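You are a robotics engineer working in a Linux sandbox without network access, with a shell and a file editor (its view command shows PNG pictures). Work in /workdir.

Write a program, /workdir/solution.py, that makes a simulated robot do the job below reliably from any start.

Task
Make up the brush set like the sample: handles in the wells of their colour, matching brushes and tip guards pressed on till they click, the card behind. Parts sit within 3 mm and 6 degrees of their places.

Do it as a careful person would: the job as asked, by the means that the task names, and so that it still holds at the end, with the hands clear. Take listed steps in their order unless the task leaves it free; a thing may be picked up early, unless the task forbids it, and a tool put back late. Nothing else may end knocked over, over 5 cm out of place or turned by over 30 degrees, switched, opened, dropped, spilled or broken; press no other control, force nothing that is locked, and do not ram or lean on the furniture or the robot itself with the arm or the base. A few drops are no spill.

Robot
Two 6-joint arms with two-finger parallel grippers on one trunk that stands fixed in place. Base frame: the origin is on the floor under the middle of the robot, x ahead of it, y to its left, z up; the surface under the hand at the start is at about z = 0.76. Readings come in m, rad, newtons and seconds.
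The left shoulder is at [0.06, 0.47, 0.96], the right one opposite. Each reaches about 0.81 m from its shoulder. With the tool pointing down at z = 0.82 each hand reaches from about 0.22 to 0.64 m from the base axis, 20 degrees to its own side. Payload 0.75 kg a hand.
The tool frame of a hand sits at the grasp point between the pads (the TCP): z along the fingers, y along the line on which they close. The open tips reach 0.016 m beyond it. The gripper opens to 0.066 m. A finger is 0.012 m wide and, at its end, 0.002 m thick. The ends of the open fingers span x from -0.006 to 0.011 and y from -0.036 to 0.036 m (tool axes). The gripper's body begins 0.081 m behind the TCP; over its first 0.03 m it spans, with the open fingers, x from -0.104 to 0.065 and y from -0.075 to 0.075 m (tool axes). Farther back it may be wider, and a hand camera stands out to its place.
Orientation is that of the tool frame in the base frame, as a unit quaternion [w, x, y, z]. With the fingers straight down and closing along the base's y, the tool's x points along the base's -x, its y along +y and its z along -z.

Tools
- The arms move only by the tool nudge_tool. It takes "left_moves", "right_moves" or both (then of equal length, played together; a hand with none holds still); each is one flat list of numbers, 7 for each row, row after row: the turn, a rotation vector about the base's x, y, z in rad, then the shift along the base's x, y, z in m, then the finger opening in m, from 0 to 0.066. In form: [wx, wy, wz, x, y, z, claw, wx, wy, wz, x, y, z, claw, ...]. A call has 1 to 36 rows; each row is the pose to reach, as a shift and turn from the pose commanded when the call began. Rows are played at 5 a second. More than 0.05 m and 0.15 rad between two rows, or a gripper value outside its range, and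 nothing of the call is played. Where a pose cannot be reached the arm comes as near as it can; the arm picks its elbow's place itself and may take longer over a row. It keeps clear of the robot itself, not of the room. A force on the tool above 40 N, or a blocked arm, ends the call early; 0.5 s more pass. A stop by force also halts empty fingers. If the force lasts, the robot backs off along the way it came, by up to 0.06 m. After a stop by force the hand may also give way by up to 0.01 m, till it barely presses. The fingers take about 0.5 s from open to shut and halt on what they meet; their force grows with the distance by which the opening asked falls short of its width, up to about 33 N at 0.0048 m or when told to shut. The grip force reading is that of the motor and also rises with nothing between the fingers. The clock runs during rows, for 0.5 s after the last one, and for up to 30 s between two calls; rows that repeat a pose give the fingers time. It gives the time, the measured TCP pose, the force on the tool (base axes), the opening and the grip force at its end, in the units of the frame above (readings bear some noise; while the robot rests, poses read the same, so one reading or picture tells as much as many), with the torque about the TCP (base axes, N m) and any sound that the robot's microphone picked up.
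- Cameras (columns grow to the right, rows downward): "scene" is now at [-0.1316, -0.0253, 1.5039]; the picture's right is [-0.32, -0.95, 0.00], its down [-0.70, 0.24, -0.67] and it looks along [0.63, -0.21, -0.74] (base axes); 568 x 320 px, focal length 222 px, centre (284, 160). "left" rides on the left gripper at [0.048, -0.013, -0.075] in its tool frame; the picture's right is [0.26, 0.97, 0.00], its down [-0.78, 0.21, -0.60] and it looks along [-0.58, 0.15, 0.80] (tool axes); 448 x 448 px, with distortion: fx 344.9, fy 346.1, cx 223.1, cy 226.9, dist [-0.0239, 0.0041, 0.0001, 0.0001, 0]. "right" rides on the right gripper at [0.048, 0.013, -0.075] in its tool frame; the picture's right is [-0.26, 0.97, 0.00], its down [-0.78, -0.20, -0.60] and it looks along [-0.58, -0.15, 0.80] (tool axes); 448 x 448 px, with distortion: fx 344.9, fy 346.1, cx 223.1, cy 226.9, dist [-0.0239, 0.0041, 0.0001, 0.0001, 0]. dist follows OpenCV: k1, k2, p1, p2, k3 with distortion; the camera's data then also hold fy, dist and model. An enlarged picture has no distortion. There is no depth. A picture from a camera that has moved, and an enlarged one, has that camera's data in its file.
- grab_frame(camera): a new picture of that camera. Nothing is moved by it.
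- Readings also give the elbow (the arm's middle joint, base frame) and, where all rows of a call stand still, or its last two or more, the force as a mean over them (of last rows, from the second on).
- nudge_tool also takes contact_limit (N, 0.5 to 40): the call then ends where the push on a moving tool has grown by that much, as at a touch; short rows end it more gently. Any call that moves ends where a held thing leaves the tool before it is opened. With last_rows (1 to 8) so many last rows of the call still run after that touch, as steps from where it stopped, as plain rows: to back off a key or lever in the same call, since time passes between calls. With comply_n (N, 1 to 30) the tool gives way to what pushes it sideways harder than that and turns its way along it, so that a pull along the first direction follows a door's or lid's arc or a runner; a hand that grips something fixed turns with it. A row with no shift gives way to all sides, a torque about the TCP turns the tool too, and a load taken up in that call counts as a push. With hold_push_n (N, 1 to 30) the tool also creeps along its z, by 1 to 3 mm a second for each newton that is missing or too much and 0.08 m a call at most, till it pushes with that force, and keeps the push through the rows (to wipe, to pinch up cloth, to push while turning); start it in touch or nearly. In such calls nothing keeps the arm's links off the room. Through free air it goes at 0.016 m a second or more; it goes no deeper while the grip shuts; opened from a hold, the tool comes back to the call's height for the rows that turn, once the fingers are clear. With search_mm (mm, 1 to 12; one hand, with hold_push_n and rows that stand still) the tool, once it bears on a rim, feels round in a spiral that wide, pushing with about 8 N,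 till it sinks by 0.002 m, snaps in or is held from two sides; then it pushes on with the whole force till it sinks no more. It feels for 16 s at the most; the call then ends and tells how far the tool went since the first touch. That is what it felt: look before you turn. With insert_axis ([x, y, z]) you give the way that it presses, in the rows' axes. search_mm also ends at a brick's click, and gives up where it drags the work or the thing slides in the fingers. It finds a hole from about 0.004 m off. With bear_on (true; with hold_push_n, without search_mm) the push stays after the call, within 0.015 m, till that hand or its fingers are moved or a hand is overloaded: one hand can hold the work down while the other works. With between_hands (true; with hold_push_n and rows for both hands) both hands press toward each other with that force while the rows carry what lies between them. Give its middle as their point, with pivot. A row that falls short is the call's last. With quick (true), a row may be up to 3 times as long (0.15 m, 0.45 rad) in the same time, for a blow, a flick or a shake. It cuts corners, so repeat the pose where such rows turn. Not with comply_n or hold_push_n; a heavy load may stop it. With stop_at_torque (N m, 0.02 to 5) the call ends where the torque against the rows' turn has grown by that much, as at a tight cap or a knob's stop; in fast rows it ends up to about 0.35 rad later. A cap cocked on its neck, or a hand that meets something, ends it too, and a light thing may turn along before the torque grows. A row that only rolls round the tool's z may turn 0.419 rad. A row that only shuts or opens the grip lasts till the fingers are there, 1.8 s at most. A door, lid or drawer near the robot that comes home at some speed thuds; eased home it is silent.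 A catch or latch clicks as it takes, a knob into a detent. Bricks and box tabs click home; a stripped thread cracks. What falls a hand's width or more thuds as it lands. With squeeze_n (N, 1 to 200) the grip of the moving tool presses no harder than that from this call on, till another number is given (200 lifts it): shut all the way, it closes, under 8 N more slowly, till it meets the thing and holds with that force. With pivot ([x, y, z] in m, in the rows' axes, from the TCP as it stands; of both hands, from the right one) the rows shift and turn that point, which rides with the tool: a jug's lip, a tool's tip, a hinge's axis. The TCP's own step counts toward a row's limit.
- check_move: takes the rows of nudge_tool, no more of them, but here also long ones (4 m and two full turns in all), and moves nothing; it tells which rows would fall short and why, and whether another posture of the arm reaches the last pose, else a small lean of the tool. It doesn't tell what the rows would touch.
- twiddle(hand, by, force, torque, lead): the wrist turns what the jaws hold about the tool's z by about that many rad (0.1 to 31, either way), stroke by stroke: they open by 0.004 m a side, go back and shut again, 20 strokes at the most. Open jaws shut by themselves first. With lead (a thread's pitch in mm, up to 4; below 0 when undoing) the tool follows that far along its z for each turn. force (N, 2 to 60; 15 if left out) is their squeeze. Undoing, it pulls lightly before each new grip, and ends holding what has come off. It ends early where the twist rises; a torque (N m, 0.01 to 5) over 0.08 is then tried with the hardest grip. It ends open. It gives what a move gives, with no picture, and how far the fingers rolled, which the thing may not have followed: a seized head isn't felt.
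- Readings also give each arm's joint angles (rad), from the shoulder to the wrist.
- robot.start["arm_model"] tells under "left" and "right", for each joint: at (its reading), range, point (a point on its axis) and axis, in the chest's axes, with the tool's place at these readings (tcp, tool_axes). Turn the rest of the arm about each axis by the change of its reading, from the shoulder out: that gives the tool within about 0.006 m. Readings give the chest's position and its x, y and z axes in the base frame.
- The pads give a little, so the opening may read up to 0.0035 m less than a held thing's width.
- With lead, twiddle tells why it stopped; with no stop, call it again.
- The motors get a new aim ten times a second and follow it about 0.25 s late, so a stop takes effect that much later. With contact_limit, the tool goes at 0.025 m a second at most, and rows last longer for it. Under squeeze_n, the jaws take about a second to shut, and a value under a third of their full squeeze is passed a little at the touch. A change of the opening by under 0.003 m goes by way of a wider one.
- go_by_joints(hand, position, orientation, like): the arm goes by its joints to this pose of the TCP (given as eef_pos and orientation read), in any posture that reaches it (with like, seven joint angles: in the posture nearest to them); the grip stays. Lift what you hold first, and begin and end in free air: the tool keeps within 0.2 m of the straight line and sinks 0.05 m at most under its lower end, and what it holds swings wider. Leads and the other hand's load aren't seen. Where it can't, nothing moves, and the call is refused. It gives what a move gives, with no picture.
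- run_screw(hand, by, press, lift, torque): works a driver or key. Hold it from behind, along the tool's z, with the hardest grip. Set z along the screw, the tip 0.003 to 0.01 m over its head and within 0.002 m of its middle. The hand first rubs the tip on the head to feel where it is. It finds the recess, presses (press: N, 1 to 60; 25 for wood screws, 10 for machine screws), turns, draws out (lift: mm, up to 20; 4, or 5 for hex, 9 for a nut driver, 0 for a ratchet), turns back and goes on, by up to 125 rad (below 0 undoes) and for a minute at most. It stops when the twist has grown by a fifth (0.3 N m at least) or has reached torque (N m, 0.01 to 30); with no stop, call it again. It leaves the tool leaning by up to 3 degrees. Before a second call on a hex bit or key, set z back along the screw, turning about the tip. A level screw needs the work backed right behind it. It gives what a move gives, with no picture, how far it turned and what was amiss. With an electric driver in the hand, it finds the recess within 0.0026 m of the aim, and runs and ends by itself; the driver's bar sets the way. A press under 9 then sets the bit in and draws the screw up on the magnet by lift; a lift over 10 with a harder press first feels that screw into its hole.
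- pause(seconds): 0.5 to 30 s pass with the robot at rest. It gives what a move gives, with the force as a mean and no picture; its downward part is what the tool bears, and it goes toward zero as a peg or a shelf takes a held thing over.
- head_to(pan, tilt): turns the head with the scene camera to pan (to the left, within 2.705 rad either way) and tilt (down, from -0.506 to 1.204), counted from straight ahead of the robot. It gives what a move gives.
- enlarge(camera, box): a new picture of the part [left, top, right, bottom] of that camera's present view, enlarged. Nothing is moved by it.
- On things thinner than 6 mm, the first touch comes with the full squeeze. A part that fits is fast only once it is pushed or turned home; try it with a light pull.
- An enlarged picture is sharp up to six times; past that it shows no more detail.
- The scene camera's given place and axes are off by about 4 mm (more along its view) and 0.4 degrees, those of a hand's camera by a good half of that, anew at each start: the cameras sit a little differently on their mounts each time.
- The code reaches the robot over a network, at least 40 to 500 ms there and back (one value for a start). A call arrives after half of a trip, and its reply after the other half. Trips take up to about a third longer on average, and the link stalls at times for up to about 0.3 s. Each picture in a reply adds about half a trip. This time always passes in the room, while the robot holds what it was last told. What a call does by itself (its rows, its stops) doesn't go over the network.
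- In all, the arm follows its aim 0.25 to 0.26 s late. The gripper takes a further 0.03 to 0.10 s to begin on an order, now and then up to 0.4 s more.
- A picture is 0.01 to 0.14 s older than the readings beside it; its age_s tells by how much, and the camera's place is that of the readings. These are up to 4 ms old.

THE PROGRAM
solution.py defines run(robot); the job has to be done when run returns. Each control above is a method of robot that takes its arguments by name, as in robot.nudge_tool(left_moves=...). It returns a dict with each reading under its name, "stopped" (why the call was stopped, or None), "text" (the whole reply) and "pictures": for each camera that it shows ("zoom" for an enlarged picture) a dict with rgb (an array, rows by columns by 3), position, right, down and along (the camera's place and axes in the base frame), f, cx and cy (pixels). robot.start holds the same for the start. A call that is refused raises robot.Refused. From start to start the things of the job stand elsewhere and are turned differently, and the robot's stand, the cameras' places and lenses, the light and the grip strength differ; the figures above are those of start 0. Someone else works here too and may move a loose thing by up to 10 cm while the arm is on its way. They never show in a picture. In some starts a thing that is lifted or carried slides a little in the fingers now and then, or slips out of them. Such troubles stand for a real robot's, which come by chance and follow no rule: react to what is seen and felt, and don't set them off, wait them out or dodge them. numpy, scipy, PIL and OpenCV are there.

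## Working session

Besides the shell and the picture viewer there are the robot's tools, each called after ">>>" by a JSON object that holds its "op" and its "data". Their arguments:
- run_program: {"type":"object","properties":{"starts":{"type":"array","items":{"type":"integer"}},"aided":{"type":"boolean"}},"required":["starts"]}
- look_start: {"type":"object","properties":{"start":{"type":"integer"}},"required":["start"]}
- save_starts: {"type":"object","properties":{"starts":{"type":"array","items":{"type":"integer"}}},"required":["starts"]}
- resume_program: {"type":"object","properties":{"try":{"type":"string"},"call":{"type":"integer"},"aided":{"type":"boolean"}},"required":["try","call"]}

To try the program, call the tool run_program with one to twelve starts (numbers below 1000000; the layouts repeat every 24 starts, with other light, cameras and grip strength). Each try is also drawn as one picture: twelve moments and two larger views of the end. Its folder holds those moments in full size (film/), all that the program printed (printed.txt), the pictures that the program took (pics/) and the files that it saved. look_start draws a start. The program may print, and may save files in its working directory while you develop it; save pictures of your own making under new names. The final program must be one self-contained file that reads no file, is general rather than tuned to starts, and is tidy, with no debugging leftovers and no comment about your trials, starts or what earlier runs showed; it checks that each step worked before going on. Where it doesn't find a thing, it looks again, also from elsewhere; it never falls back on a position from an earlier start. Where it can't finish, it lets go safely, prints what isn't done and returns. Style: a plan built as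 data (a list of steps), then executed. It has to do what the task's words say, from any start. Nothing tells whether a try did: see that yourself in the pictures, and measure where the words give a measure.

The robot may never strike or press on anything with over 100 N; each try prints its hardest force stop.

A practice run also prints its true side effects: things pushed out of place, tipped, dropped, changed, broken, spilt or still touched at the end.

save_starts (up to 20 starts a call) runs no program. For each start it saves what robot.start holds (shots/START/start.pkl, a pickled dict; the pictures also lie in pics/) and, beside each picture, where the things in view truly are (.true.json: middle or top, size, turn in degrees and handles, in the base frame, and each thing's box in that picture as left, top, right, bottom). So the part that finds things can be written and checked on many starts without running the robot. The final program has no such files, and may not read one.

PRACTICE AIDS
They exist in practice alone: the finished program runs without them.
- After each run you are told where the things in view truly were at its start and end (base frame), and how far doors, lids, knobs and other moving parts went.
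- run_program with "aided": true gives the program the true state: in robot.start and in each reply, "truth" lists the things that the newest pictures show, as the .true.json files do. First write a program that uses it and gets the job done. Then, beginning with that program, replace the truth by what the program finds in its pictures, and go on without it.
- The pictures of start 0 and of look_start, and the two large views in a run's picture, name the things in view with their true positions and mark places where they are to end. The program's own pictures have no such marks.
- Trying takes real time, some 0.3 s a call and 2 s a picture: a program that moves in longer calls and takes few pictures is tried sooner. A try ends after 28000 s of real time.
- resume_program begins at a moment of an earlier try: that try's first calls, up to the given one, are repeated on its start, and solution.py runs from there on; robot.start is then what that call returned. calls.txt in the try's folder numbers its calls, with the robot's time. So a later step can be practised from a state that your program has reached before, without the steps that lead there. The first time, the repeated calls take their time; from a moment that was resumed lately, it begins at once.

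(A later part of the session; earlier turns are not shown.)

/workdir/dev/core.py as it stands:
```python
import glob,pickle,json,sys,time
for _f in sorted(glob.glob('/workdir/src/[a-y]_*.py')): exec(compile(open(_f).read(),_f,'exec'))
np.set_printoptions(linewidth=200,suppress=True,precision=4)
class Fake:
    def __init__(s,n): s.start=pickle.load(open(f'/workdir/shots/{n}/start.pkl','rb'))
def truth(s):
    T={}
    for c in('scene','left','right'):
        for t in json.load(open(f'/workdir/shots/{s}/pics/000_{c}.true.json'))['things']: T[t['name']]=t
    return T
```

```bash
cd /workdir; cat src/h_find.py src/i_survey.py
```

```text
# ---------------------------------------------------------------- finding things

BENCH_LOW, BENCH_HIGH = np.array([0.22, -0.7]), np.array([0.58, 0.4])      # where the hands can work
SOCKET = {"handle": (0.013, 0.015), "brush": (0.015, 0.01), "card": (0.014, None)}      # depth, outer radius


def on_bench(point, margin=0.0):
    return bool(np.all((point[:2] > BENCH_LOW - margin) & (point[:2] < BENCH_HIGH + margin)))


def upright(pose):
    return pose[2, 2] > 0.9


def grid(low, high, step, z):
    xs, ys = (np.arange(a, b, step) for a, b in zip(low, high))
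    return np.stack(np.meshgrid(xs, ys, [z], indexing="ij"), -1)[:, :, 0]


def colour_share(pic, colour, points):
    """The share of some points, along the last axis but one, that show a colour."""
    pixels = np.round(pic.project(points)).astype(int)
    inside = np.clip(pixels, 0, pic.size - 1)
    return (pic.mask(colour)[inside[..., 1], inside[..., 0]] & np.all(inside == pixels, -1)).mean(-1)


def find_stand(pic, filled):
    """The pose at which rings, and handles in the filled wells, show best; with a score up to 4."""
    step, votes = 3 * MM, {}
    shown = pic.at_height([(0, 0), pic.size * (0, 1), pic.size * (1, 0), pic.size], STAND_TOP)[:, :2]
    places = grid(np.maximum(shown.min(0), BENCH_LOW) - 0.075, np.minimum(shown.max(0), BENCH_HIGH - 0.02) + 0.075,
                  step, STAND_TOP)
    for colour in COLOURS:
        marks = circle(0.014, (0, 0, 0), 12)
        if colour in filled:
            marks = np.vstack([marks, np.linspace(UP * 0.005, UP * 0.05, 12)])
        vote = colour_share(pic, colour, places[:, :, None] + marks)
        vote -= colour_share(pic, colour, places[:, :, None] + circle(0.023, (0, 0, 0), 12))
        votes[colour] = cv2.GaussianBlur(vote, (0, 0), 0.7)
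    edge, best = int(0.075 / step), (0.0, None)
    for yaw in np.arange(0, 360, 2) * DEG:
        total = sum(np.roll(votes[colour], -np.round(about(2, yaw) @ WELLS[colour] / step)[:2].astype(int), (0, 1))
                    for colour in COLOURS)[edge:-edge, edge:-edge]
        if total.max() > best[0]:
            best = total.max(), level(*places[edge:-edge, edge:-edge].reshape(-1, 3)[total.argmax()], yaw)
    return best


class Patch:
    """A patch of one colour in a picture."""

    def __init__(self, pic, outline):
        self.pic, margin = pic, int(np.ptp(outline, axis=0).max())
        self.corner = np.maximum(outline.min(0) - margin, 0)
        far = outline.max(0) + margin
        self.free = pic.covered[self.corner[1]:far[1], self.corner[0]:far[0]] == 0
        self.shape = cv2.fillPoly(np.zeros(self.free.shape, np.uint8), [outline - self.corner], 1)
        self.middle = np.argwhere(self.shape).mean(0)[::-1] + self.corner

    def match(self, pose, silhouette):
        """Slides a pose, on the level, till its silhouette lies on the patch. Gives the overlap and the pose."""
        centre = np.vstack([points for points, _ in silhouette(pose)]).mean(0)
        aim = self.middle
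        for _ in range(2):
            there = carry(pose, centre)
            pose = shifted(pose, self.pic.at_height(aim, there[2]) - there)
            drawn = np.zeros_like(self.shape)
            for _, pixels in silhouette(pose):
                cv2.fillConvexPoly(drawn, np.int32((pixels - self.corner) * 16), 1, shift=4)
            drawn *= self.free
            if not drawn.any():
                return 0.0, pose
            aim = aim + self.middle - np.argwhere(drawn).mean(0)[::-1] - self.corner
        return (drawn & self.shape).sum() / (drawn | self.shape).sum(), pose


def patches(pic, colour, least, most):
    """The patches of a colour on the bench whose area lies between two sizes in square mm."""
    mask = cv2.morphologyEx(np.uint8(pic.mask(colour) & (pic.covered == 0)), cv2.MORPH_CLOSE, np.ones((3, 3)))
    for contour in cv2.findContours(mask, cv2.RETR_EXTERNAL, cv2.CHAIN_APPROX_NONE)[0]:
        outline = contour[:, 0]
        place = pic.at_height(outline.mean(0), BOARD + (0.1 if colour is None else 0.02))
        if (least < cv2.contourArea(contour) / (pic.scale(place) * MM) ** 2 < most and on_bench(place, 0.03)
                and outline.min() > 0 and np.all(outline.max(0) < pic.size - 1)):
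            yield Patch(pic, outline)


def bristly(pic, part, pose):
    """How much of the place where a brush has its bristles is grey and rough, from 0 to 1."""
    radius = 0.5 * BRISTLE_RADIUS[part.colour] * MM
    points = carry(pose, np.vstack([circle(radius, (0, 0, z), 6) for z in np.linspace(0.063, 0.124, 12)]))
    steps = np.stack(np.meshgrid(*[np.arange(-2, 3)] * 2), -1).reshape(-1, 2)
    rgb = pic.sample(pic.project(points)[:, None] + steps * max(1, MM * pic.scale(points[0])))
    light, mean = rgb.mean(-1), rgb.mean(1)
    rough = light.std(1) / (light.mean(1) + 10) > 0.035
    return float((rough & (np.ptp(mean, axis=1) < 0.25 * mean.max(1))).mean())


def groove(pic, pose):
    """How dark the line is that a handle has near its top."""
    facing = np.arctan2(*carry(inverse(pose), pic.pose[:3, 3])[1::-1]) + np.linspace(-0.7, 0.7, 15)
    points = [[(0.01 * np.cos(a), 0.01 * np.sin(a), z) for a in facing] for z in np.linspace(0.056, 0.064, 41)]
    light = pic.sample(pic.project(carry(pose, points))).mean((1, 2))
    return float(1 - light.min() / np.median(light))


def lying(part, yaw):
    """A part that lies on the board with its top toward yaw; bristles prop a brush up."""
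    pitch = (BRISTLE_RADIUS[part.colour] - 4) / 2 * DEG if part.kind == "brush" else 0.0
    return frame(about(2, yaw) @ about(1, np.pi / 2 - pitch), (0, 0, BOARD + part.radius - 0.015 * pitch))


def explain(patch, part):
    """The way that a part would best rest to show as a patch: (score, pose, what a socket hides)."""
    def rated(pose, sunk, bonus):
        overlap, pose = patch.match(pose, lambda at: part.hulls(patch.pic, at, sunk))
        if part.kind == "brush":
            overlap += min(bristly(patch.pic, part, pose), 0.8) - 0.7
        return overlap + bonus - (not on_bench(pose[:3, 3])), pose, sunk

    depths = {"handle": (SOCKET["handle"][0], 0.0), "brush": (SOCKET["brush"][0],), "guard": (0.0,)}[part.kind]
    found = [rated(level(0, 0, BOARD), sunk, 0.06) for sunk in depths]
    best = 0.0
    for turns in (np.arange(0, 360, 15), (-5, 0, 5), (-2, 0, 2)):
        best, down = max(((yaw, rated(lying(part, yaw), 0.0, 0.0)) for yaw in best + np.array(turns) * DEG),
                         key=lambda tried: tried[1][0])
    return max(found + [down], key=lambda way: way[0])


def seen_spread(pic, part, pose):
    """How unsure a pose is that comes from a patch: it may rest on the table as well as on a board."""
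    ray = unit(pose[:3, 3] - pic.pose[:3, 3])
    spread = spread_of(2 * MM, (0.7 if upright(pose) else 7) * DEG)
    spread[:3, :3] += np.outer(ray, ray) * (7 * MM) ** 2
    lever = np.eye(6)
    lever[:3, 3:] = np.cross(np.eye(3), pose[:3, 2] * part.drums[0][1] / 2)
    return lever @ spread @ lever.T


def looks_printed(pic, pose):
    """Whether a card's place shows light letters on a dark band, and a light sheet below that."""
    def light(low, high):
        points = [[(x, 0, z) for x in np.linspace(-0.07, 0.07, 60)] for z in np.linspace(low, high, 10)]
        return pic.sample(pic.project(carry(pose, points))).mean(-1)

    band = light(0.088, 0.109)
    dark = np.percentile(band, 25)
    return 0.2 < (band > 1.6 * dark).mean() < 0.65 and np.median(light(0.055, 0.075)) > 1.7 * dark


def has_handles(pic, pose):
    """Whether handles stand in front of a card as they do in a finished set, such as the sample."""
    marks = np.linspace(UP * 0.04, UP * 0.07, 6) + (0, -SLOT_Y, 0) + grid((-0.012,) * 2, (0.013,) * 2, 3 * MM, 0)[:, :, None]
    return sum(colour_share(pic, colour, carry(pose, marks + WELLS[colour])) for colour in COLOURS).max() > 3


def find_cards(pic, card):
    """The poses of the cards that stand on a board by themselves."""
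    band = card.corners(card.BAND)

    def silhouette(pose):
        pixels = pic.project(carry(pose, band)).astype(np.float32)
        return [(band, cv2.convexHull(pixels)[:, 0])]

    for patch in patches(pic, None, 1200, 8000):
        facing = np.arctan2(*pic.rays(patch.middle)[1::-1]) - np.pi / 2
        overlap, pose = max((patch.match(level(0, 0, BOARD, facing + yaw * DEG), silhouette)
                             for yaw in range(-70, 71, 2)), key=lambda tried: tried[0])
        if overlap > 0.56 and on_bench(pose[:3, 3]) and looks_printed(pic, pose) and not has_handles(pic, pose):
            yield pose


def bare_spots(pic, low, high):
    """Places within an area round which a picture shows nothing but a plain surface."""
    places = grid(low - 0.022, high + 0.022, 2 * MM, BOARD)
    pixels = pic.project(places)
    view = cv2.GaussianBlur(np.log(pic.sample(pixels) + 12), (0, 0), 1.0)
    slope = np.sqrt(sum((cv2.Sobel(view, cv2.CV_32F, *order) / 8) ** 2 for order in ((1, 0), (0, 1))).sum(-1))
    light = view.mean(-1)
    odd = (slope > 0.05) | (light < np.percentile(light, 70) - 0.45) | ~pic.shows(pixels.reshape(-1, 2)).reshape(light.shape)
    room = cv2.distanceTransform(np.pad(np.uint8(~odd), 1), cv2.DIST_L2, 5)[1:-1, 1:-1] * 2 * MM
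    return places[room > 0.02], room[room > 0.02]


# ---------------------------------------------------------------- knowing where things are

HEAD = {"pan": -0.2, "tilt": 0.95}
TILES = [np.array([(x, y, z) for x, z in ((0.24, TABLE), (0.56, TABLE + 0.13)) for y in (left, left - 0.38)])
         for left in (0.36, 0.04, -0.3)]
SHARED_AREA = np.array([0.32, -0.1]), np.array([0.46, 0.12])       # where both hands reach

# What a part goes on, the height of that one's mouth, and how deep it goes.
SEATS = {"handle": (None, 0.0, WELL_DEPTH), "brush": ("handle", 0.08, 0.014),
         "guard": ("brush", 0.134, 0.008), "card": (None, 0.0, SLOT_DEPTH)}
HIDDEN_WHEN_FITTED = {"handle": WELL_DEPTH + 2 * MM, "brush": 0.014, "guard": 0.0, "card": SLOT_DEPTH + LEDGE}


class Survey(Cell):

    def __init__(self, robot):
        super().__init__(robot)
        self.spots = []

    def base(self, part):
        return self.parts.get((SEATS[part.kind][0], part.colour))

    def mouth(self, part):
        """Where the lower end of a part enters what it goes on."""
        if part.kind == "card":
            return self.stand @ level(0, SLOT_Y, -LEDGE)
        if part.kind == "handle":
            return self.stand @ level(*WELLS[part.colour])
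        return self.base(part).pose @ level(0, 0, SEATS[part.kind][1])

    def seat(self, part):
        return self.mouth(part) @ level(0, 0, -SEATS[part.kind][2])

    def near_seat(self, part, pose, within):
        return (pose is not None and self.calibrated and (self.base(part) is None or self.base(part).fitted)
                and norm(pose[:3, 3] - self.seat(part)[:3, 3]) < within)

    def loose(self, kinds=tuple(OUTLINES)):
        held = [arm.held[0] for arm in self.arms.values() if arm.held]
        return [p for p in self.parts.values() if p.kind in kinds and not p.fitted and p not in held]

    def survey(self):
        """Parks the hands, looks over the bench and brings all places up to date."""
        if self.scene_pose is None:
            for arm in self.arms.values():
                arm.jump(PARK)
            self.link.call("head_to", **HEAD)
            self.picture("scene")
        for arm in self.arms.values():
            self.park(arm)
        tiles = [self.picture("scene", corners, 6) for corners in TILES]
        if not self.near_seat(self.card, self.card.pose, 0.01):      # in its slot, the card hides the wells
            self.locate_stand(tiles)
        self.check_fitted()
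        if self.card in self.loose(["card"]):
            self.locate_card(tiles)
        missing = [part for part in self.loose() if not self.left_on_seat(part)]
        for part in missing:
            part.pose = None
        self.locate_parts(tiles, missing)
        self.note_fixtures()
        self.find_spots(tiles[0])
        for pic in tiles:  # dev
            self.drawn(self.screened(pic, pic.pose[:3, 3] + 10), None, None, "tile")

    def locate_stand(self, tiles):
        filled = [colour for colour in COLOURS if self.parts["handle", colour].fitted]
        score, pose = max((find_stand(pic, filled) for pic in tiles), key=lambda found: found[0])
        self.note("stand score", score)
        if score < 1.0:
            raise Setback("the stand is not to be seen")
        if self.calibrated and norm(twist_to(self.stand, pose) / UNITS) < 6:
            pose = self.stand
        pic = self.picture("scene", carry(pose, [*circle(0.11, (0, 0, 0), 8), UP * 0.06]), 6)
        seen = self.fit_set(pic, pose)
        seen = level(*pic.at_height(pic.project(seen[:3, 3]), STAND_TOP), yaw_of(seen))
        if not self.calibrated or norm(twist_to(self.stand, seen) / UNITS) > 2.5:
            self.move_stand(seen)

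    def check_fitted(self):
        """Looks whether the handles, brushes and guards that have been fitted are still in their places."""
        fitted = [part for part in self.parts.values() if part.fitted and part is not self.card]
        if fitted:
            pic = self.picture("scene", carry(self.stand, [*circle(0.11, (0, 0, 0), 8), UP * 0.22]), 6)
            for part in fitted:
                part.pose, part.spread = self.seat(part), upright_spread(MM, MM, 0.5 * DEG)
            for part in fitted:
                self.note("shows", part.name, self.shows_on_seat(pic, part))
                if self.base(part) and not self.base(part).fitted or self.shows_on_seat(pic, part) < 0.35:
                    print(f"the {part.name} is not in its place")
                    part.fitted = False

    def shows_on_seat(self, pic, part):
        """How well a part shows in its place, from 0 to 1; a half where other things hide that."""
        seat = self.seat(part)
        low, high = {"handle": (0.045, 0.075), "brush": (0.018, 0.03), "guard": (0.005, 0.012)}[part.kind]
        marks = carry(seat, np.linspace(UP * low, UP * high, 8))
        own = [other for other in self.parts.values() if other.colour == part.colour]
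        if self.screened(pic, marks.mean(0), own).shows(pic.project(marks)).mean() < 0.8:
            return 0.5
        share = colour_share(pic, part.colour, grid((-0.004,) * 2, (0.005,) * 2, MM, 0)[:, :, None] + marks).max()
        return min(share, 0.2 + bristly(pic, part, seat)) if part.kind == "brush" else share

    def left_on_seat(self, part):
        """Whether a part that was last seen over its place is now found sitting there."""
        if not self.near_seat(part, part.pose, 0.06):
            return False
        if self.shows_on_seat(self.picture("scene", part.surround(self.seat(part), 0.12), 6), part) < 0.7:
            return False
        part.pose, part.spread = self.seat(part), upright_spread(MM, 2 * MM, DEG)
        part.sunk, part.fitted, part.doubtful = HIDDEN_WHEN_FITTED[part.kind], part.kind == "handle", False
        return True

    def locate_card(self, pics):
        found = [pose for pic in pics for pose in find_cards(pic, self.card)]
        if not self.near_seat(self.card, self.card.pose, 0.01):
            self.card.pose, self.card.sunk = min(found, key=lambda pose: pose[0, 3], default=None), SOCKET["card"][0]

    def without_known(self, pic, sought):
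        """The picture with all that is known to be there, and has a colour, marked as covered."""
        bodies = [carry(self.stand, circle(RING_OUTER + 4 * MM, well, 12)) for well in WELLS.values()]
        for part in self.parts.values():
            if part not in sought and part.pose is not None:
                pose = self.pose_of(part)
                bodies.append(carry(pose, part.corners(0.06)) if part is self.card else part.surround(pose, 3 * MM))
        return pic.behind(bodies)

    def locate_parts(self, pics, sought, around=None):
        """Looks for parts in pictures, the bigger ones first; all over the bench or around a point."""
        pics = [self.without_known(pic, sought) for pic in pics]
        for colour in {part.colour for part in sought}:
            seen = [patch for pic in pics for patch in patches(pic, colour, 40, 2600)]
            for part in (part for part in sought if part.colour == colour):
                ways = [(*explain(patch, part), patch.pic) for patch in seen]
                ways = [way for way in ways if way[0] > 0.45
                        and all(norm(part.middle(way[1]) - place) > 0.012 for place in part.not_at)
                        and (around is None or norm(part.middle(way[1]) - around) < 0.04)]
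                if ways:
                    score, part.pose, part.sunk, pic = max(ways, key=lambda way: way[0])
                    part.spread = seen_spread(pic, part, part.pose)
                    part.doubtful = not upright(part.pose) or part.troubles > 0
                    seen = [patch for patch in seen
                            if norm(patch.pic.project(part.middle(part.pose)) - patch.middle)
                            > 0.012 * patch.pic.scale(part.pose[:3, 3])]
                    self.note("found", part.name, part.pose[:3, 3], upright(part.pose), part.sunk, score)

    def note_fixtures(self):
        """Notes the sockets that parts stand in, and how far back the work reaches."""
        standing = [part for part in self.loose() if part.pose is not None]
        self.sockets = [socket for socket in self.sockets
                        if all(norm((socket[0] - part.pose)[:2, 3]) > 0.02 for part in standing)]
        self.sockets += [(level(*part.pose[:2, 3], BOARD), (0, 0, part.sunk), SOCKET[part.kind][1])
                         for part in standing if part.sunk and part.pose[2, 3] < STAND_TOP]
        depths = [part.pose[0, 3] + 0.09 for part in standing] + [self.stand[0, 3] + 0.13, self.clutter or 0]
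        self.clutter = max(depths + [self.card.pose[0, 3] + 0.125] * (self.card.pose is not None))

    def find_spots(self, pic):
        """Some bare places, apart from each other, where one hand can leave a part for the other."""
        places, room = bare_spots(pic, *SHARED_AREA)
        things = [s for s in self.solids(self.arms["right"])[1:] if s[0][2, 3] < STAND_TOP + 0.1]
        gap = gaps(things, places[:, None] + UP * 0.01, 0)
        far = np.max([np.linalg.norm((places - arm.shoulder)[:, :2], axis=1) for arm in self.arms.values()], 0)
        cost = far + 2 * np.maximum(0.05 - gap, 0) + 3 * np.maximum(0.028 - room, 0)
        self.spots = []
        for place in places[[i for i in np.argsort(cost) if gap[i] > 0.018]]:
            if len(self.spots) < 5 and all(norm(place - spot) > 0.035 for spot in self.spots):
                self.spots.append(place)
        self.note("spots", *self.spots)

    def clear_views(self, arm, part, distance):
        """Rated postures from which a hand's camera sees a part, each with the way that it looks."""
        middle, eye, out = part.middle(part.pose), self.eye(arm.side), []
        marks = part.surround(part.pose, 2 * MM)
        for cost, q in self.viewpoints(arm, middle, distance, range(-80, 81, 20), (0, 15, 30)):
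            tool = arm.forward(q)
            eye.pose = tool @ arm.mount
            view = self.screened(eye.behind(finger_bodies(tool, FULL_OPEN)), middle, [part])
            out.append((0.2 * cost - 4 * view.shows(view.project(marks), 10).mean(), unit(middle - eye.pose[:3, 3]), q))
        return out

    def inspect(self, part):
        """Looks at a part from close by and from two sides, to tell how it rests."""
        options = [(arm, self.clear_views(arm, part, 0.19)) for arm in self.arms.values()]
        arm, views = min(options, key=lambda option: min((view[0] for view in option[1]), default=99))
        if not views:
            raise Setback(f"no hand can look at the {part.name}")
        self.park(self.other(arm))
        _, first, q = min(views, key=lambda view: view[0] + 2 * view[1][2] + abs(view[1] @ part.pose[:3, 2]))
        self.travel(arm, q, FULL_OPEN)
        middle = part.middle(part.pose)
        pic = self.picture(arm.side, middle + circle(0.1 if part.kind == "brush" else 0.06, (0, 0, 0), 8), 2)
        part.pose = None
        self.locate_parts([pic], [part], middle)
        if part.pose is None:
            part.not_at.append(middle)
            raise Setback(f"the {part.name} is not where it seemed to be")
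        self.tell_ends(pic, part)
        self.travel(arm, min(views, key=lambda view: view[0] + 6 * max(view[1] @ first, 0.75))[2])
        self.sight(arm, part, upright_spread(MM, MM, DEG))
        part.doubtful = False

    def tell_ends(self, pic, part):
        """Fits a part to a picture; if it lies, either way round."""
        poses = [part.pose]
        if not upright(part.pose) and part.kind != "brush":
            poses.append(part.pose @ level(0, 0, part.drums[0][1]) @ frame(about(1, np.pi)))
        fits = [self.fit(pic, part, pose, seen_spread(pic, part, pose), part.sunk) for pose in poses]
        if not any(fits):
            raise Setback(f"cannot tell how the {part.name} rests")
        part.pose, part.spread, _ = max(filter(None, fits), key=lambda seen: groove(pic, seen.pose)
                                        if part.kind == "handle" else seen.share)

    def search(self, parts):
        """Looks for parts that the head's camera does not see with the hands' cameras."""
        for side, y in (("right", self.stand[1, 3]), ("left", self.stand[1, 3] + 0.1), ("right", -0.42),
                        ("left", 0.2), ("right", -0.58)):
            arm = self.arms[side]
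            for x in (0.46, 0.34):
                for _, q in self.viewpoints(arm, np.array([x, y, BOARD]), 0.36, (0, -20, 20), (0, 10, 20, 30))[:1]:
                    self.park(self.other(arm))
                    self.travel(arm, q, FULL_OPEN, 0.03)
                    if self.card in parts:
                        self.locate_card([self.picture(side)])
                    else:
                        self.locate_parts([self.picture(side)], parts)
                    if any(part.pose is not None for part in parts):
                        return
        raise Setback(f"the {parts[0].name} is not to be found")
```

```bash
cd /workdir; cat dev/build.py dev/hooks.py dev/devjob.py dev/t33.py dev/ed.py; grep -n -i "card\|TROUBLE" runs/019_start40/log.txt | cut -c1-230 | tail -120
```

```text
import ast,glob,sys
HOOKS={'note','state','drawn','trace'}
src='\n'.join(open(f).read().strip('\n')+'\n\n' for f in sorted(glob.glob('/workdir/src/[a-y]_*.py'))).rstrip('\n')+'\n'
if 'dev' in sys.argv:
    src+='\n'+open('/workdir/dev/hooks.py').read()+''.join(open(f).read() for f in sys.argv[2:])
else:
    lines=src.split('\n'); drop=set()
    for n in ast.walk(ast.parse(src)):
        if isinstance(n,ast.Expr) and isinstance(n.value,ast.Call) and getattr(n.value.func,'attr','') in HOOKS: drop|=set(range(n.lineno-1,n.end_lineno))
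        if isinstance(n,ast.FunctionDef) and n.name in HOOKS: drop|=set(range(n.lineno-1,n.end_lineno+1))
    drop|={i for i,l in enumerate(lines) if l.endswith('# dev')}
    src='\n'.join(l for i,l in enumerate(lines) if i not in drop)
compile(src,'solution.py','exec'); open('/workdir/solution.py','w').write(src); print(src.count('\n'),'lines')
import os,sys,types,pickle,glob,re,traceback,time
NAMES={'thin nylon brush':('brush','red'),'slim nylon brush':('brush','yellow'),'medium nylon brush':('brush','green'),'thick nylon brush':('brush','blue')}
for c in COLOURS: NAMES[c+' handle']=('handle',c); NAMES[c+' tip guard']=('guard',c)
def fmt(x):
    if isinstance(x,np.ndarray): return '['+','.join(('%.4f' if x.size==3 and .7<x[2]<1.2 and abs(x[:2]).max()<.8 and x[0]>.15 else '%.1f')%v for v in x.ravel())+']'
    if isinstance(x,(float,np.floating)): return '%.4g'%x
    return str(x)
BaseJob=Job
class Job(BaseJob):
    def __init__(s,robot):
        f=robot.start['time_s']>1 and find_checkpoint(robot)
        if f:
            register(); d,start,clicks=pickle.load(open(f,'rb')); s.__dict__.update(d)
            s.link=Link(robot); s.link.start=start; s.link.clicks=clicks
            for a in s.arms.values(): a.link=s.link
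        else: BaseJob.__init__(s,robot); s.calls=0
        s.logf=open('log.txt','w'); s.n=0; os.makedirs('fits',exist_ok=True); os.makedirs('raw',exist_ok=True)
        inner=s.link.call; globals()['JOB']=s
        def call(name,**a):
            s.calls+=1; r=inner(name,**a)
            extra=[l for l in r['text'].split('\n') if not l.startswith(('left_','right_','chest','head pan','time_s','left joints','right joints','truth'))]
            if name not in('enlarge','grab_frame','head_to') and (r.get('stopped') or any(extra)): s.note('  >',name,r.get('stopped'),' | '.join(extra)[:300])
            return r
        s.link.call=call; s.link.trace=s.note
    def note(s,*w): sys.modules['builtins'].print('%6.1f #%d'%(s.link.reply['time_s'],s.calls),*[fmt(x) for x in w],file=s.logf,flush=True)
    def drawn(s,pic,pose,borders,label):
        s.n+=1; k=2
        im=cv2.resize(pic.rgb,None,fx=k,fy=k,interpolation=cv2.INTER_CUBIC)
        for c in cv2.findContours(pic.covered,cv2.RETR_EXTERNAL,cv2.CHAIN_APPROX_SIMPLE)[0]: cv2.polylines(im,[c*k],True,(255,0,255),1)
        if borders:
          for _,a,b in borders(pic,pose):
            for p in np.clip((pic.project(carry(pose,a))+.5)*k-.5,-9999,9999): cv2.circle(im,(int(p[0]*16),int(p[1]*16)),16,(255,255,255),-1,cv2.LINE_AA,4)
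        cv2.putText(im,f'{s.n} #{s.calls} {label}',(5,40),0,.8,(0,255,255),2)
        cv2.imwrite(f'fits/{s.n:03d}_{s.calls}.jpg',im[...,::-1])
        d=dict(pic.__dict__); d.pop('values'); d['masks']={}; d['rgb']=cv2.imencode('.png',d['rgb'])[1]; d['covered']=cv2.imencode('.png',d['covered'])[1]
        pickle.dump((d,pose,label),open(f'raw/{s.n:03d}_{s.calls}.pkl','wb'))
    def state(s,a,tag):
        x=''
        if a.held and s.near_seat(a.held[0],a.pose@a.held[1],.05): x='off '+fmt(((a.pose@a.held[1])[:3,3]-s.mouth(a.held[0])[:3,3])/MM+0.0001)
        s.note(' ',tag,'e',twist_to(a.forward(a.target),a.pose)[:3]/MM,'w%.1f'%(a.width/MM),'F',np.array(a.reading('contact_force')),x)
    def checkpoint(s):
        register(); link=s.link; keep={k:s.__dict__.pop(k) for k in('logf','link')}
        for a in s.arms.values(): a.link=None
        pickle.dump((s.__dict__,link.start,link.clicks),open(f'ck_{s.calls}.pkl','wb'))
        s.__dict__.update(keep)
        for a in s.arms.values(): a.link=link
        s.note('CHECKPOINT')
    def survey(s): s.checkpoint(); s.note('SURVEY'); BaseJob.survey(s)
    def choose(s,parts): s.checkpoint(); return BaseJob.choose(s,parts)
    def slot_card(s,arm): s.checkpoint(); return BaseJob.slot_card(s,arm)
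def register():
    m=sys.modules[Arm.__module__]=types.ModuleType(Arm.__module__); m.__dict__.update(globals())
def print(*w):
    tb=sys.exc_info()[2]
    JOB.note('TROUBLE',*w,'@',tb and '>'.join(f.name for f in traceback.extract_tb(tb)[1:]))
    sys.modules['builtins'].print(*[str(x)[:70] for x in w])
def find_checkpoint(robot):
    for f in sorted(glob.glob('/workdir/runs/*/ck_*.pkl'),reverse=True):
        n=int(re.findall(r'ck_(\d+)',f)[0])
        try: T=[float(l.split()[0]) for l in open(os.path.dirname(f)+'/log.txt') if f'#{n} CHECKPOINT' in l]
        except OSError: continue
        if T and abs(T[0]-robot.start['time_s'])<2 and os.path.dirname(f).split('_start')[1]==os.getcwd().split('_start')[1] and f>'/workdir/runs/017':
            register(); d=pickle.load(open(f,'rb'))[0]
            if all(abs(a.target-a.offsets-np.array(robot.start[a.side+'_joint angles'])[JOINTS]).max()<.05 for a in d['arms'].values()): return f
    raise RuntimeError('no checkpoint')
from core import *
exec(open('/workdir/dev/hooks.py').read().replace('def print(','def print_('))
def loadraw(f):
    d,pose,label=pickle.load(open(f,'rb')); pic=Picture.__new__(Picture); pic.__dict__.update(d)
    pic.rgb=cv2.imdecode(d['rgb'],-1); pic.covered=cv2.imdecode(d['covered'],-1); pic.values=pic.rgb.astype(np.float32); return pic,pose,label
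class A(Arm):
    joints=property(lambda s:s.target); pose=property(lambda s:s.forward(s.target)); width=property(lambda s:2*s.held[0].radius-MM if s.held else .066)
def offline(n,upto=()):
    j=BaseJob(Fake(n)); T=truth(n); j.calibrated=True
    for a in j.arms.values(): a.target=PARK; a.__class__=A
    for k,t in T.items():
        if k in NAMES:
            p=j.parts[NAMES[k]]; p.pose=level(*t['centre'][:2],BOARD); p.sunk={'handle':.013,'brush':.015,'guard':0}[p.kind]
    t=T['empty brush stand']; j.stand=level(*t['centre'][:2],STAND_TOP,t['yaw']*DEG)@level(0,-.011,0)
    t=T['header card']; j.card.pose=level(*t['centre'][:2],BOARD,t['yaw']*DEG); j.note_fixtures()
    for kind in upto:
        for c in COLOURS: p=j.parts[kind,c]; p.pose=j.seat(p); p.fitted=True; p.sunk=HIDDEN_WHEN_FITTED[kind]
    return j
def loadck(f,start=None):
    m=sys.modules['<run_path>']=types.ModuleType('<run_path>'); m.__dict__.update(globals())
    d,st,_=pickle.load(open(f,'rb')); j=BaseJob.__new__(BaseJob); j.__dict__.update(d); j.link=Link(types.SimpleNamespace(start=st))
    for a in j.arms.values(): a.link=j.link; a.__class__=A
    j.note=lambda *w:print(*map(fmt,w)); return j
from devjob import *
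card=Card()
for d in sorted(glob.glob('/workdir/runs/01[78]_start*')):
    out=[]
    for f in sorted(glob.glob(d+'/raw/*.pkl'))[-40:]:
        lab=pickle.load(open(f,'rb'))[2]
        if not lab.startswith('card'): continue
        pic,pose,label=loadraw(f)
        card.sunk=0 if out else .014
        r=[]
        for sp in (upright_spread(2.5*MM,2*MM,.3*DEG),upright_spread(3*MM,2*MM,1.2*DEG)):
            b=card.borders(pose[2,3]>0.78 or not out)
            p,_,sh=fit_edges(pic,snap_to_edges(pic,[pose],sp,b),sp,b,1.5*MM); r.append('%.2f'%sh)
        out.append(label[5:]+'>'+'/'.join(r)+fmt(twist_to(np.eye(4),inverse(pose)@p)/UNITS)*(len(out)==1 or float(label[5:])<.6))
    print(d[-7:],*out)
def sub(f,a,b,n=1):
    f='/workdir/'+f; s=open(f).read(); assert a in s,(f,a); open(f,'w').write(s.replace(a,b) if n==0 else s.replace(a,b,n))
def between(f,a,b,new):
    f='/workdir/'+f; s=open(f).read(); i=s.index(a); j=s.index(b,i+1) if b else len(s); open(f,'w').write(s[:i]+new+s[j:])
392: 853.2 #405 plan card 2.477 [-0.5,0.9,1.5,1.1,1.7,-2.5]
393: 868.4 #407 card [0.4782,-0.4063,0.7682] [-2.3,-3.5,-0.8,-0.2,0.1,-5.0]
400: 932.3 #419 card seen [4.5,3.3,-0.6,-0.8,-5.2,0.2] off seat [4.1,19.9,39.4,-1.0,-5.8,0.3]
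401: 939.9 #420   card (5, 6, 12, 5) [-2.3 10.9  9.8] e [2.9,-4.0,-2.2] w1.8 F [0.3,-2.0,3.3] off [11.8,-4.1,16.4]
402: 941.6 #421   card (5, 6, 2.5, 5) [-2.9 11.   1.8] e [2.7,-3.8,-0.7] w1.8 F [-0.7,-2.8,6.3] off [12.1,-3.5,9.3]
403: 943.3 #422   card (5, -2.5, 2.5, 5) [-2.9 10.4  1.9] e [8.8,-7.1,-0.6] w2.0 F [8.4,-0.2,-3.5] off [12.6,-3.8,9.6]
404: 945.1 #423   card (5, -2, -7, 5) [-5.3 10.5  1.2] e [8.8,-6.2,8.0] w2.0 F [-0.6,-3.8,14.5] off [13.4,-1.7,10.8]
405: 950.4 #425   card (0, 20, 22, 0) [ 1.5 19.2 18.8] e [-1.0,-0.7,-3.2] w1.8 F [-3.0,-1.2,-5.4] off [15.9,-10.2,18.3]
406: 950.4 #426 card seen [1.6,0.9,-0.9,1.2,-3.5,0.5] off seat [3.1,19.7,38.5,0.9,-3.8,0.8]
407: 957.0 #427   card (5, 6, 12, 5) [-0.9  9.5  9.9] e [3.6,-3.6,-2.0] w1.8 F [2.5,-1.0,3.5] off [10.1,-4.7,16.7]
408: 958.8 #428   card (5, 6, 2.5, 5) [-2.  10.   5.3] e [4.1,-3.8,2.7] w1.8 F [-3.0,-2.7,10.5] off [10.9,-4.0,13.4]
409: 960.5 #429   card (5, -2.5, 2.5, 5) [-1.9  8.6  5.5] e [8.9,-6.8,2.9] w2.0 F [6.4,-0.4,3.5] off [10.3,-3.9,14.0]
410: 962.2 #430   card (5, -2, -7, 5) [-4.   8.8  5.1] e [9.0,-6.0,11.8] w2.0 F [-1.0,-2.8,18.4] off [11.4,-2.3,15.5]
411: 967.8 #432   card (0, 20, 22, 0) [ 1.7 19.  19.2] e [-1.4,-0.7,-2.8] w1.8 F [-2.4,0.1,-5.2] off [15.7,-10.3,18.7]
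412: 967.8 #433 card seen [3.2,1.8,-3.7,-0.5,-2.8,-0.1] off seat [4.9,20.4,36.1,-0.6,-3.2,0.1]
413: 974.0 #434   card (5, 6, 12, 5) [-3.5  9.1  8.9] e [-0.1,-1.0,-3.1] w1.8 F [-2.4,-1.2,4.0] off [10.1,-1.7,15.5]
414: 975.9 #435   card (5, 6, 2.5, 5) [-5.5  9.9  5.1] e [0.8,-0.6,2.6] w1.8 F [-4.0,-2.8,10.6] off [11.7,-0.5,13.3]
415: 977.8 #436   card (5, -2.5, 2.5, 5) [-5.5  8.7  5.4] e [6.4,-3.5,2.8] w1.8 F [5.4,0.0,2.9] off [11.4,-0.3,13.6]
416: 979.7 #437   card (5, -2, -7, 5) [-7.9  8.9  4.5] e [6.1,-2.5,11.2] w1.8 F [-2.2,-3.2,18.9] off [11.9,1.8,14.9]
417: 985.1 #439   card (0, 20, 22, 0) [ 1.2 19.9 19.1] e [-0.5,-0.8,-2.9] w1.8 F [-1.1,-0.1,-5.8] off [17.0,-10.4,18.8]
418: 985.1 #440 card seen [2.5,0.1,-3.5,-0.5,-2.9,-0.2] off seat [3.6,20.0,36.3,-0.4,-3.1,-0.1]
419: 991.2 #441   card (5, 6, 12, 5) [-5.   8.6  9.5] e [3.9,-5.0,-2.5] w1.8 F [-0.8,-2.2,4.6] off [11.4,-0.8,16.4]
420: 993.0 #442   card (5, 6, 2.5, 5) [-6.6  8.6  5.1] e [4.2,-4.3,2.5] w1.8 F [-2.4,-2.6,9.9] off [11.8,0.7,13.1]
421: 994.7 #443   card (5, -2.5, 2.5, 5) [-6.7  7.4  5. ] e [9.5,-7.3,2.4] w2.0 F [8.9,1.3,3.2] off [11.5,0.8,13.5]
422: 996.5 #444   card (5, -2, -7, 5) [-7.9  7.5  4.6] e [9.0,-7.2,11.3] w2.0 F [-0.4,-3.0,18.2] off [11.9,1.8,14.9]
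423:1001.7 #446   card (0, 20, 22, 0) [ 1.  19.  18.6] e [-1.0,-0.1,-3.4] w1.8 F [-1.5,0.0,-5.1] off [16.2,-9.7,18.1]
424:1001.7 #446 TROUBLE the card does not go into the slot @ fit_card>slot_card>slot_card
443:1025.3 #458 TROUBLE the card cannot be brought to the slot as it is held @ fit_card>slot_card>slot_card
462:1025.3 #463 TROUBLE the card cannot be brought to the slot as it is held @ fit_card>slot_card>slot_card
486:1071.8 #481 plan card 2.485 [-0.5,0.8,1.6,1.1,1.7,-2.5]
487:1085.3 #483 card [0.4762,-0.4034,0.7683] [-4.9,-1.8,-0.7,-0.0,1.8,-4.3]
495:1145.0 #497 card seen [-0.2,-2.3,-7.0,0.3,-4.6,0.4] off seat [1.7,14.2,32.3,-0.0,-5.1,0.7]
496:1152.0 #498   card (5, 6, 12, 5) [-4.5  4.2  9. ] e [-1.2,1.0,-2.9] w1.8 F [1.8,0.8,1.1] off [5.3,1.9,15.4]
497:1153.8 #499   card (5, 6, 2.5, 5) [-4.6  4.3  2.1] e [-1.2,0.0,-0.4] w1.8 F [-4.2,-1.4,7.9] off [5.7,1.7,9.7]
498:1155.5 #500   card (5, -2.5, 2.5, 5) [-5.7 -0.5  2.2] e [1.7,-0.3,-0.4] w1.8 F [2.8,0.6,-0.3] off [2.3,4.7,9.8]
499:1157.3 #501   card (5, -2, -7, 5) [-9.1  0.2  1.7] e [2.8,0.8,8.4] w1.8 F [-4.1,-0.8,16.2] off [4.2,7.4,11.5]
500:1162.6 #503   card (0, 20, 22, 0) [ 1.9 18.4 18.3] e [-1.5,-0.6,-3.7] w1.8 F [-1.2,0.6,-4.7] off [15.0,-10.2,17.5]
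501:1162.6 #504 card seen [3.6,-2.7,-3.2,0.1,-2.8,0.1] off seat [5.6,15.2,35.3,-0.3,-3.4,0.4]
502:1169.0 #505   card (5, 6, 12, 5) [-1.4  3.5  9. ] e [-0.6,-0.6,-2.9] w1.8 F [2.5,0.6,2.8] off [3.9,-0.9,15.5]
503:1170.7 #506   card (5, 6, 2.5, 5) [-2.4  2.5  2.5] e [-1.2,-0.2,0.0] w1.8 F [-3.0,-2.3,8.2] off [3.4,0.5,10.2]
504:1172.5 #507   card (5, -2.5, 2.5, 5) [-2.7  2.1  2.5] e [4.8,-3.1,-0.0] w1.8 F [5.4,0.8,0.4] off [4.0,0.5,10.3]
505:1174.3 #508   card (5, -2, -7, 5) [-5.3  2.   2. ] e [4.8,-2.2,8.7] w1.8 F [-3.1,-2.0,18.3] off [4.7,2.8,11.7]
506:1179.8 #510   card (0, 20, 22, 0) [ 2.1 18.8 19.4] e [-1.8,-0.7,-2.6] w1.8 F [-3.1,-0.3,-6.0] off [15.4,-10.6,18.6]
507:1179.8 #511 card seen [3.1,-0.2,-3.1,1.3,-2.1,0.8] off seat [5.2,18.3,36.5,1.4,-2.6,1.0]
508:1185.6 #512   card (5, 6, 12, 5) [-3.6  7.6  8.9] e [-0.9,-0.0,-3.0] w1.8 F [-2.8,-1.6,3.4] off [8.5,-0.8,15.1]
509:1187.4 #513   card (5, 6, 2.5, 5) [-3.6  8.1  0. ] e [-0.9,-0.3,-2.4] w1.8 F [-2.3,-1.3,4.2] off [9.0,-1.0,6.6]
510:1189.2 #514   card (5, -2.5, 2.5, 5) [-2.3  7.3 -1.7] e [4.4,-4.6,-4.2] w1.8 F [5.6,0.2,-5.6] off [8.7,-2.4,4.9]
511:1190.9 #515   card (5, -2, -7, 5) [-1.8  7.1 -8.8] e [3.3,-5.0,-1.8] w2.0 F [-0.6,-1.4,4.5] off [8.5,-2.7,-1.8]
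512:1192.6 #516   card (-3.5, 0, -7, 5) [  5.6   7.4 -10. ] e [2.8,-3.2,-3.0] w1.8 F [4.4,1.4,-0.8] off [4.8,-9.2,-3.3]
513:1194.8 #517   card (-2, 0, -14, 2.5) [  4.1   7.5 -15.5] e [3.1,-3.5,-1.4] w1.8 F [-0.9,-2.9,-4.6] off [5.9,-7.7,-12.3]
514:1197.0 #518   card (-1.5, 0, -21.0, 0) [  3.1   7.6 -21.6] e [3.2,-3.1,-0.6] w1.8 F [-0.8,-0.2,-4.7] off [6.2,-6.6,-22.0]
515:1197.0 #519 card seen [0.3,-0.1,-0.1,0.2,-0.2,0.1] off seat [3.4,8.5,-1.1,0.4,-0.5,-0.6]
516:1199.2 #520   card (-1.5, 0, -21.0, 0) [  1.5   7.9 -19.5] e [5.3,-4.1,1.5] w1.8 F [4.9,-0.8,1.6] off [7.8,-5.7,-19.3]
517:1204.0 #524 card corners [-6.4,-6.4]
518:1214.1 #527 TROUBLE the card is not where it should be @ fit_card>check_card>sight_card
534:1233.1 #536 card corners [-9.6,-5.7]
535:1233.1 #536 TROUBLE no hand can bring the card to the slot @ fit_card>choose_card_grip
551:1251.8 #545 TROUBLE the card is not where it should be @ fit_card>check_card>sight_card
567:1269.9 #554 card corners [-9.6,-4.6]
568:1269.9 #554 TROUBLE no hand can bring the card to the slot @ fit_card>choose_card_grip
584:1287.8 #563 card corners [-9.7,-5.9]
585:1287.8 #563 TROUBLE no hand can bring the card to the slot @ fit_card>choose_card_grip
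601:1305.8 #572 TROUBLE the card is not where it should be @ fit_card>check_card>sight_card
617:1324.2 #581 TROUBLE the card is not where it should be @ fit_card>check_card>sight_card
633:1342.2 #590 card corners [-9.8,-5.5]
634:1342.2 #590 TROUBLE no hand can bring the card to the slot @ fit_card>choose_card_grip
650:1361.3 #599 TROUBLE the card is not where it should be @ fit_card>check_card>sight_card
666:1380.3 #608 TROUBLE the card is not where it should be @ fit_card>check_card>sight_card
682:1398.6 #617 card corners [-9.8,-5.3]
683:1398.6 #617 TROUBLE no hand can bring the card to the slot @ fit_card>choose_card_grip
699:1417.2 #626 TROUBLE the card is not where it should be @ fit_card>check_card>sight_card
715:1435.9 #635 TROUBLE the card is not where it should be @ fit_card>check_card>sight_card
716:1442.5 #636 TROUBLE not done: stand the card in the slot behind them @ None
```

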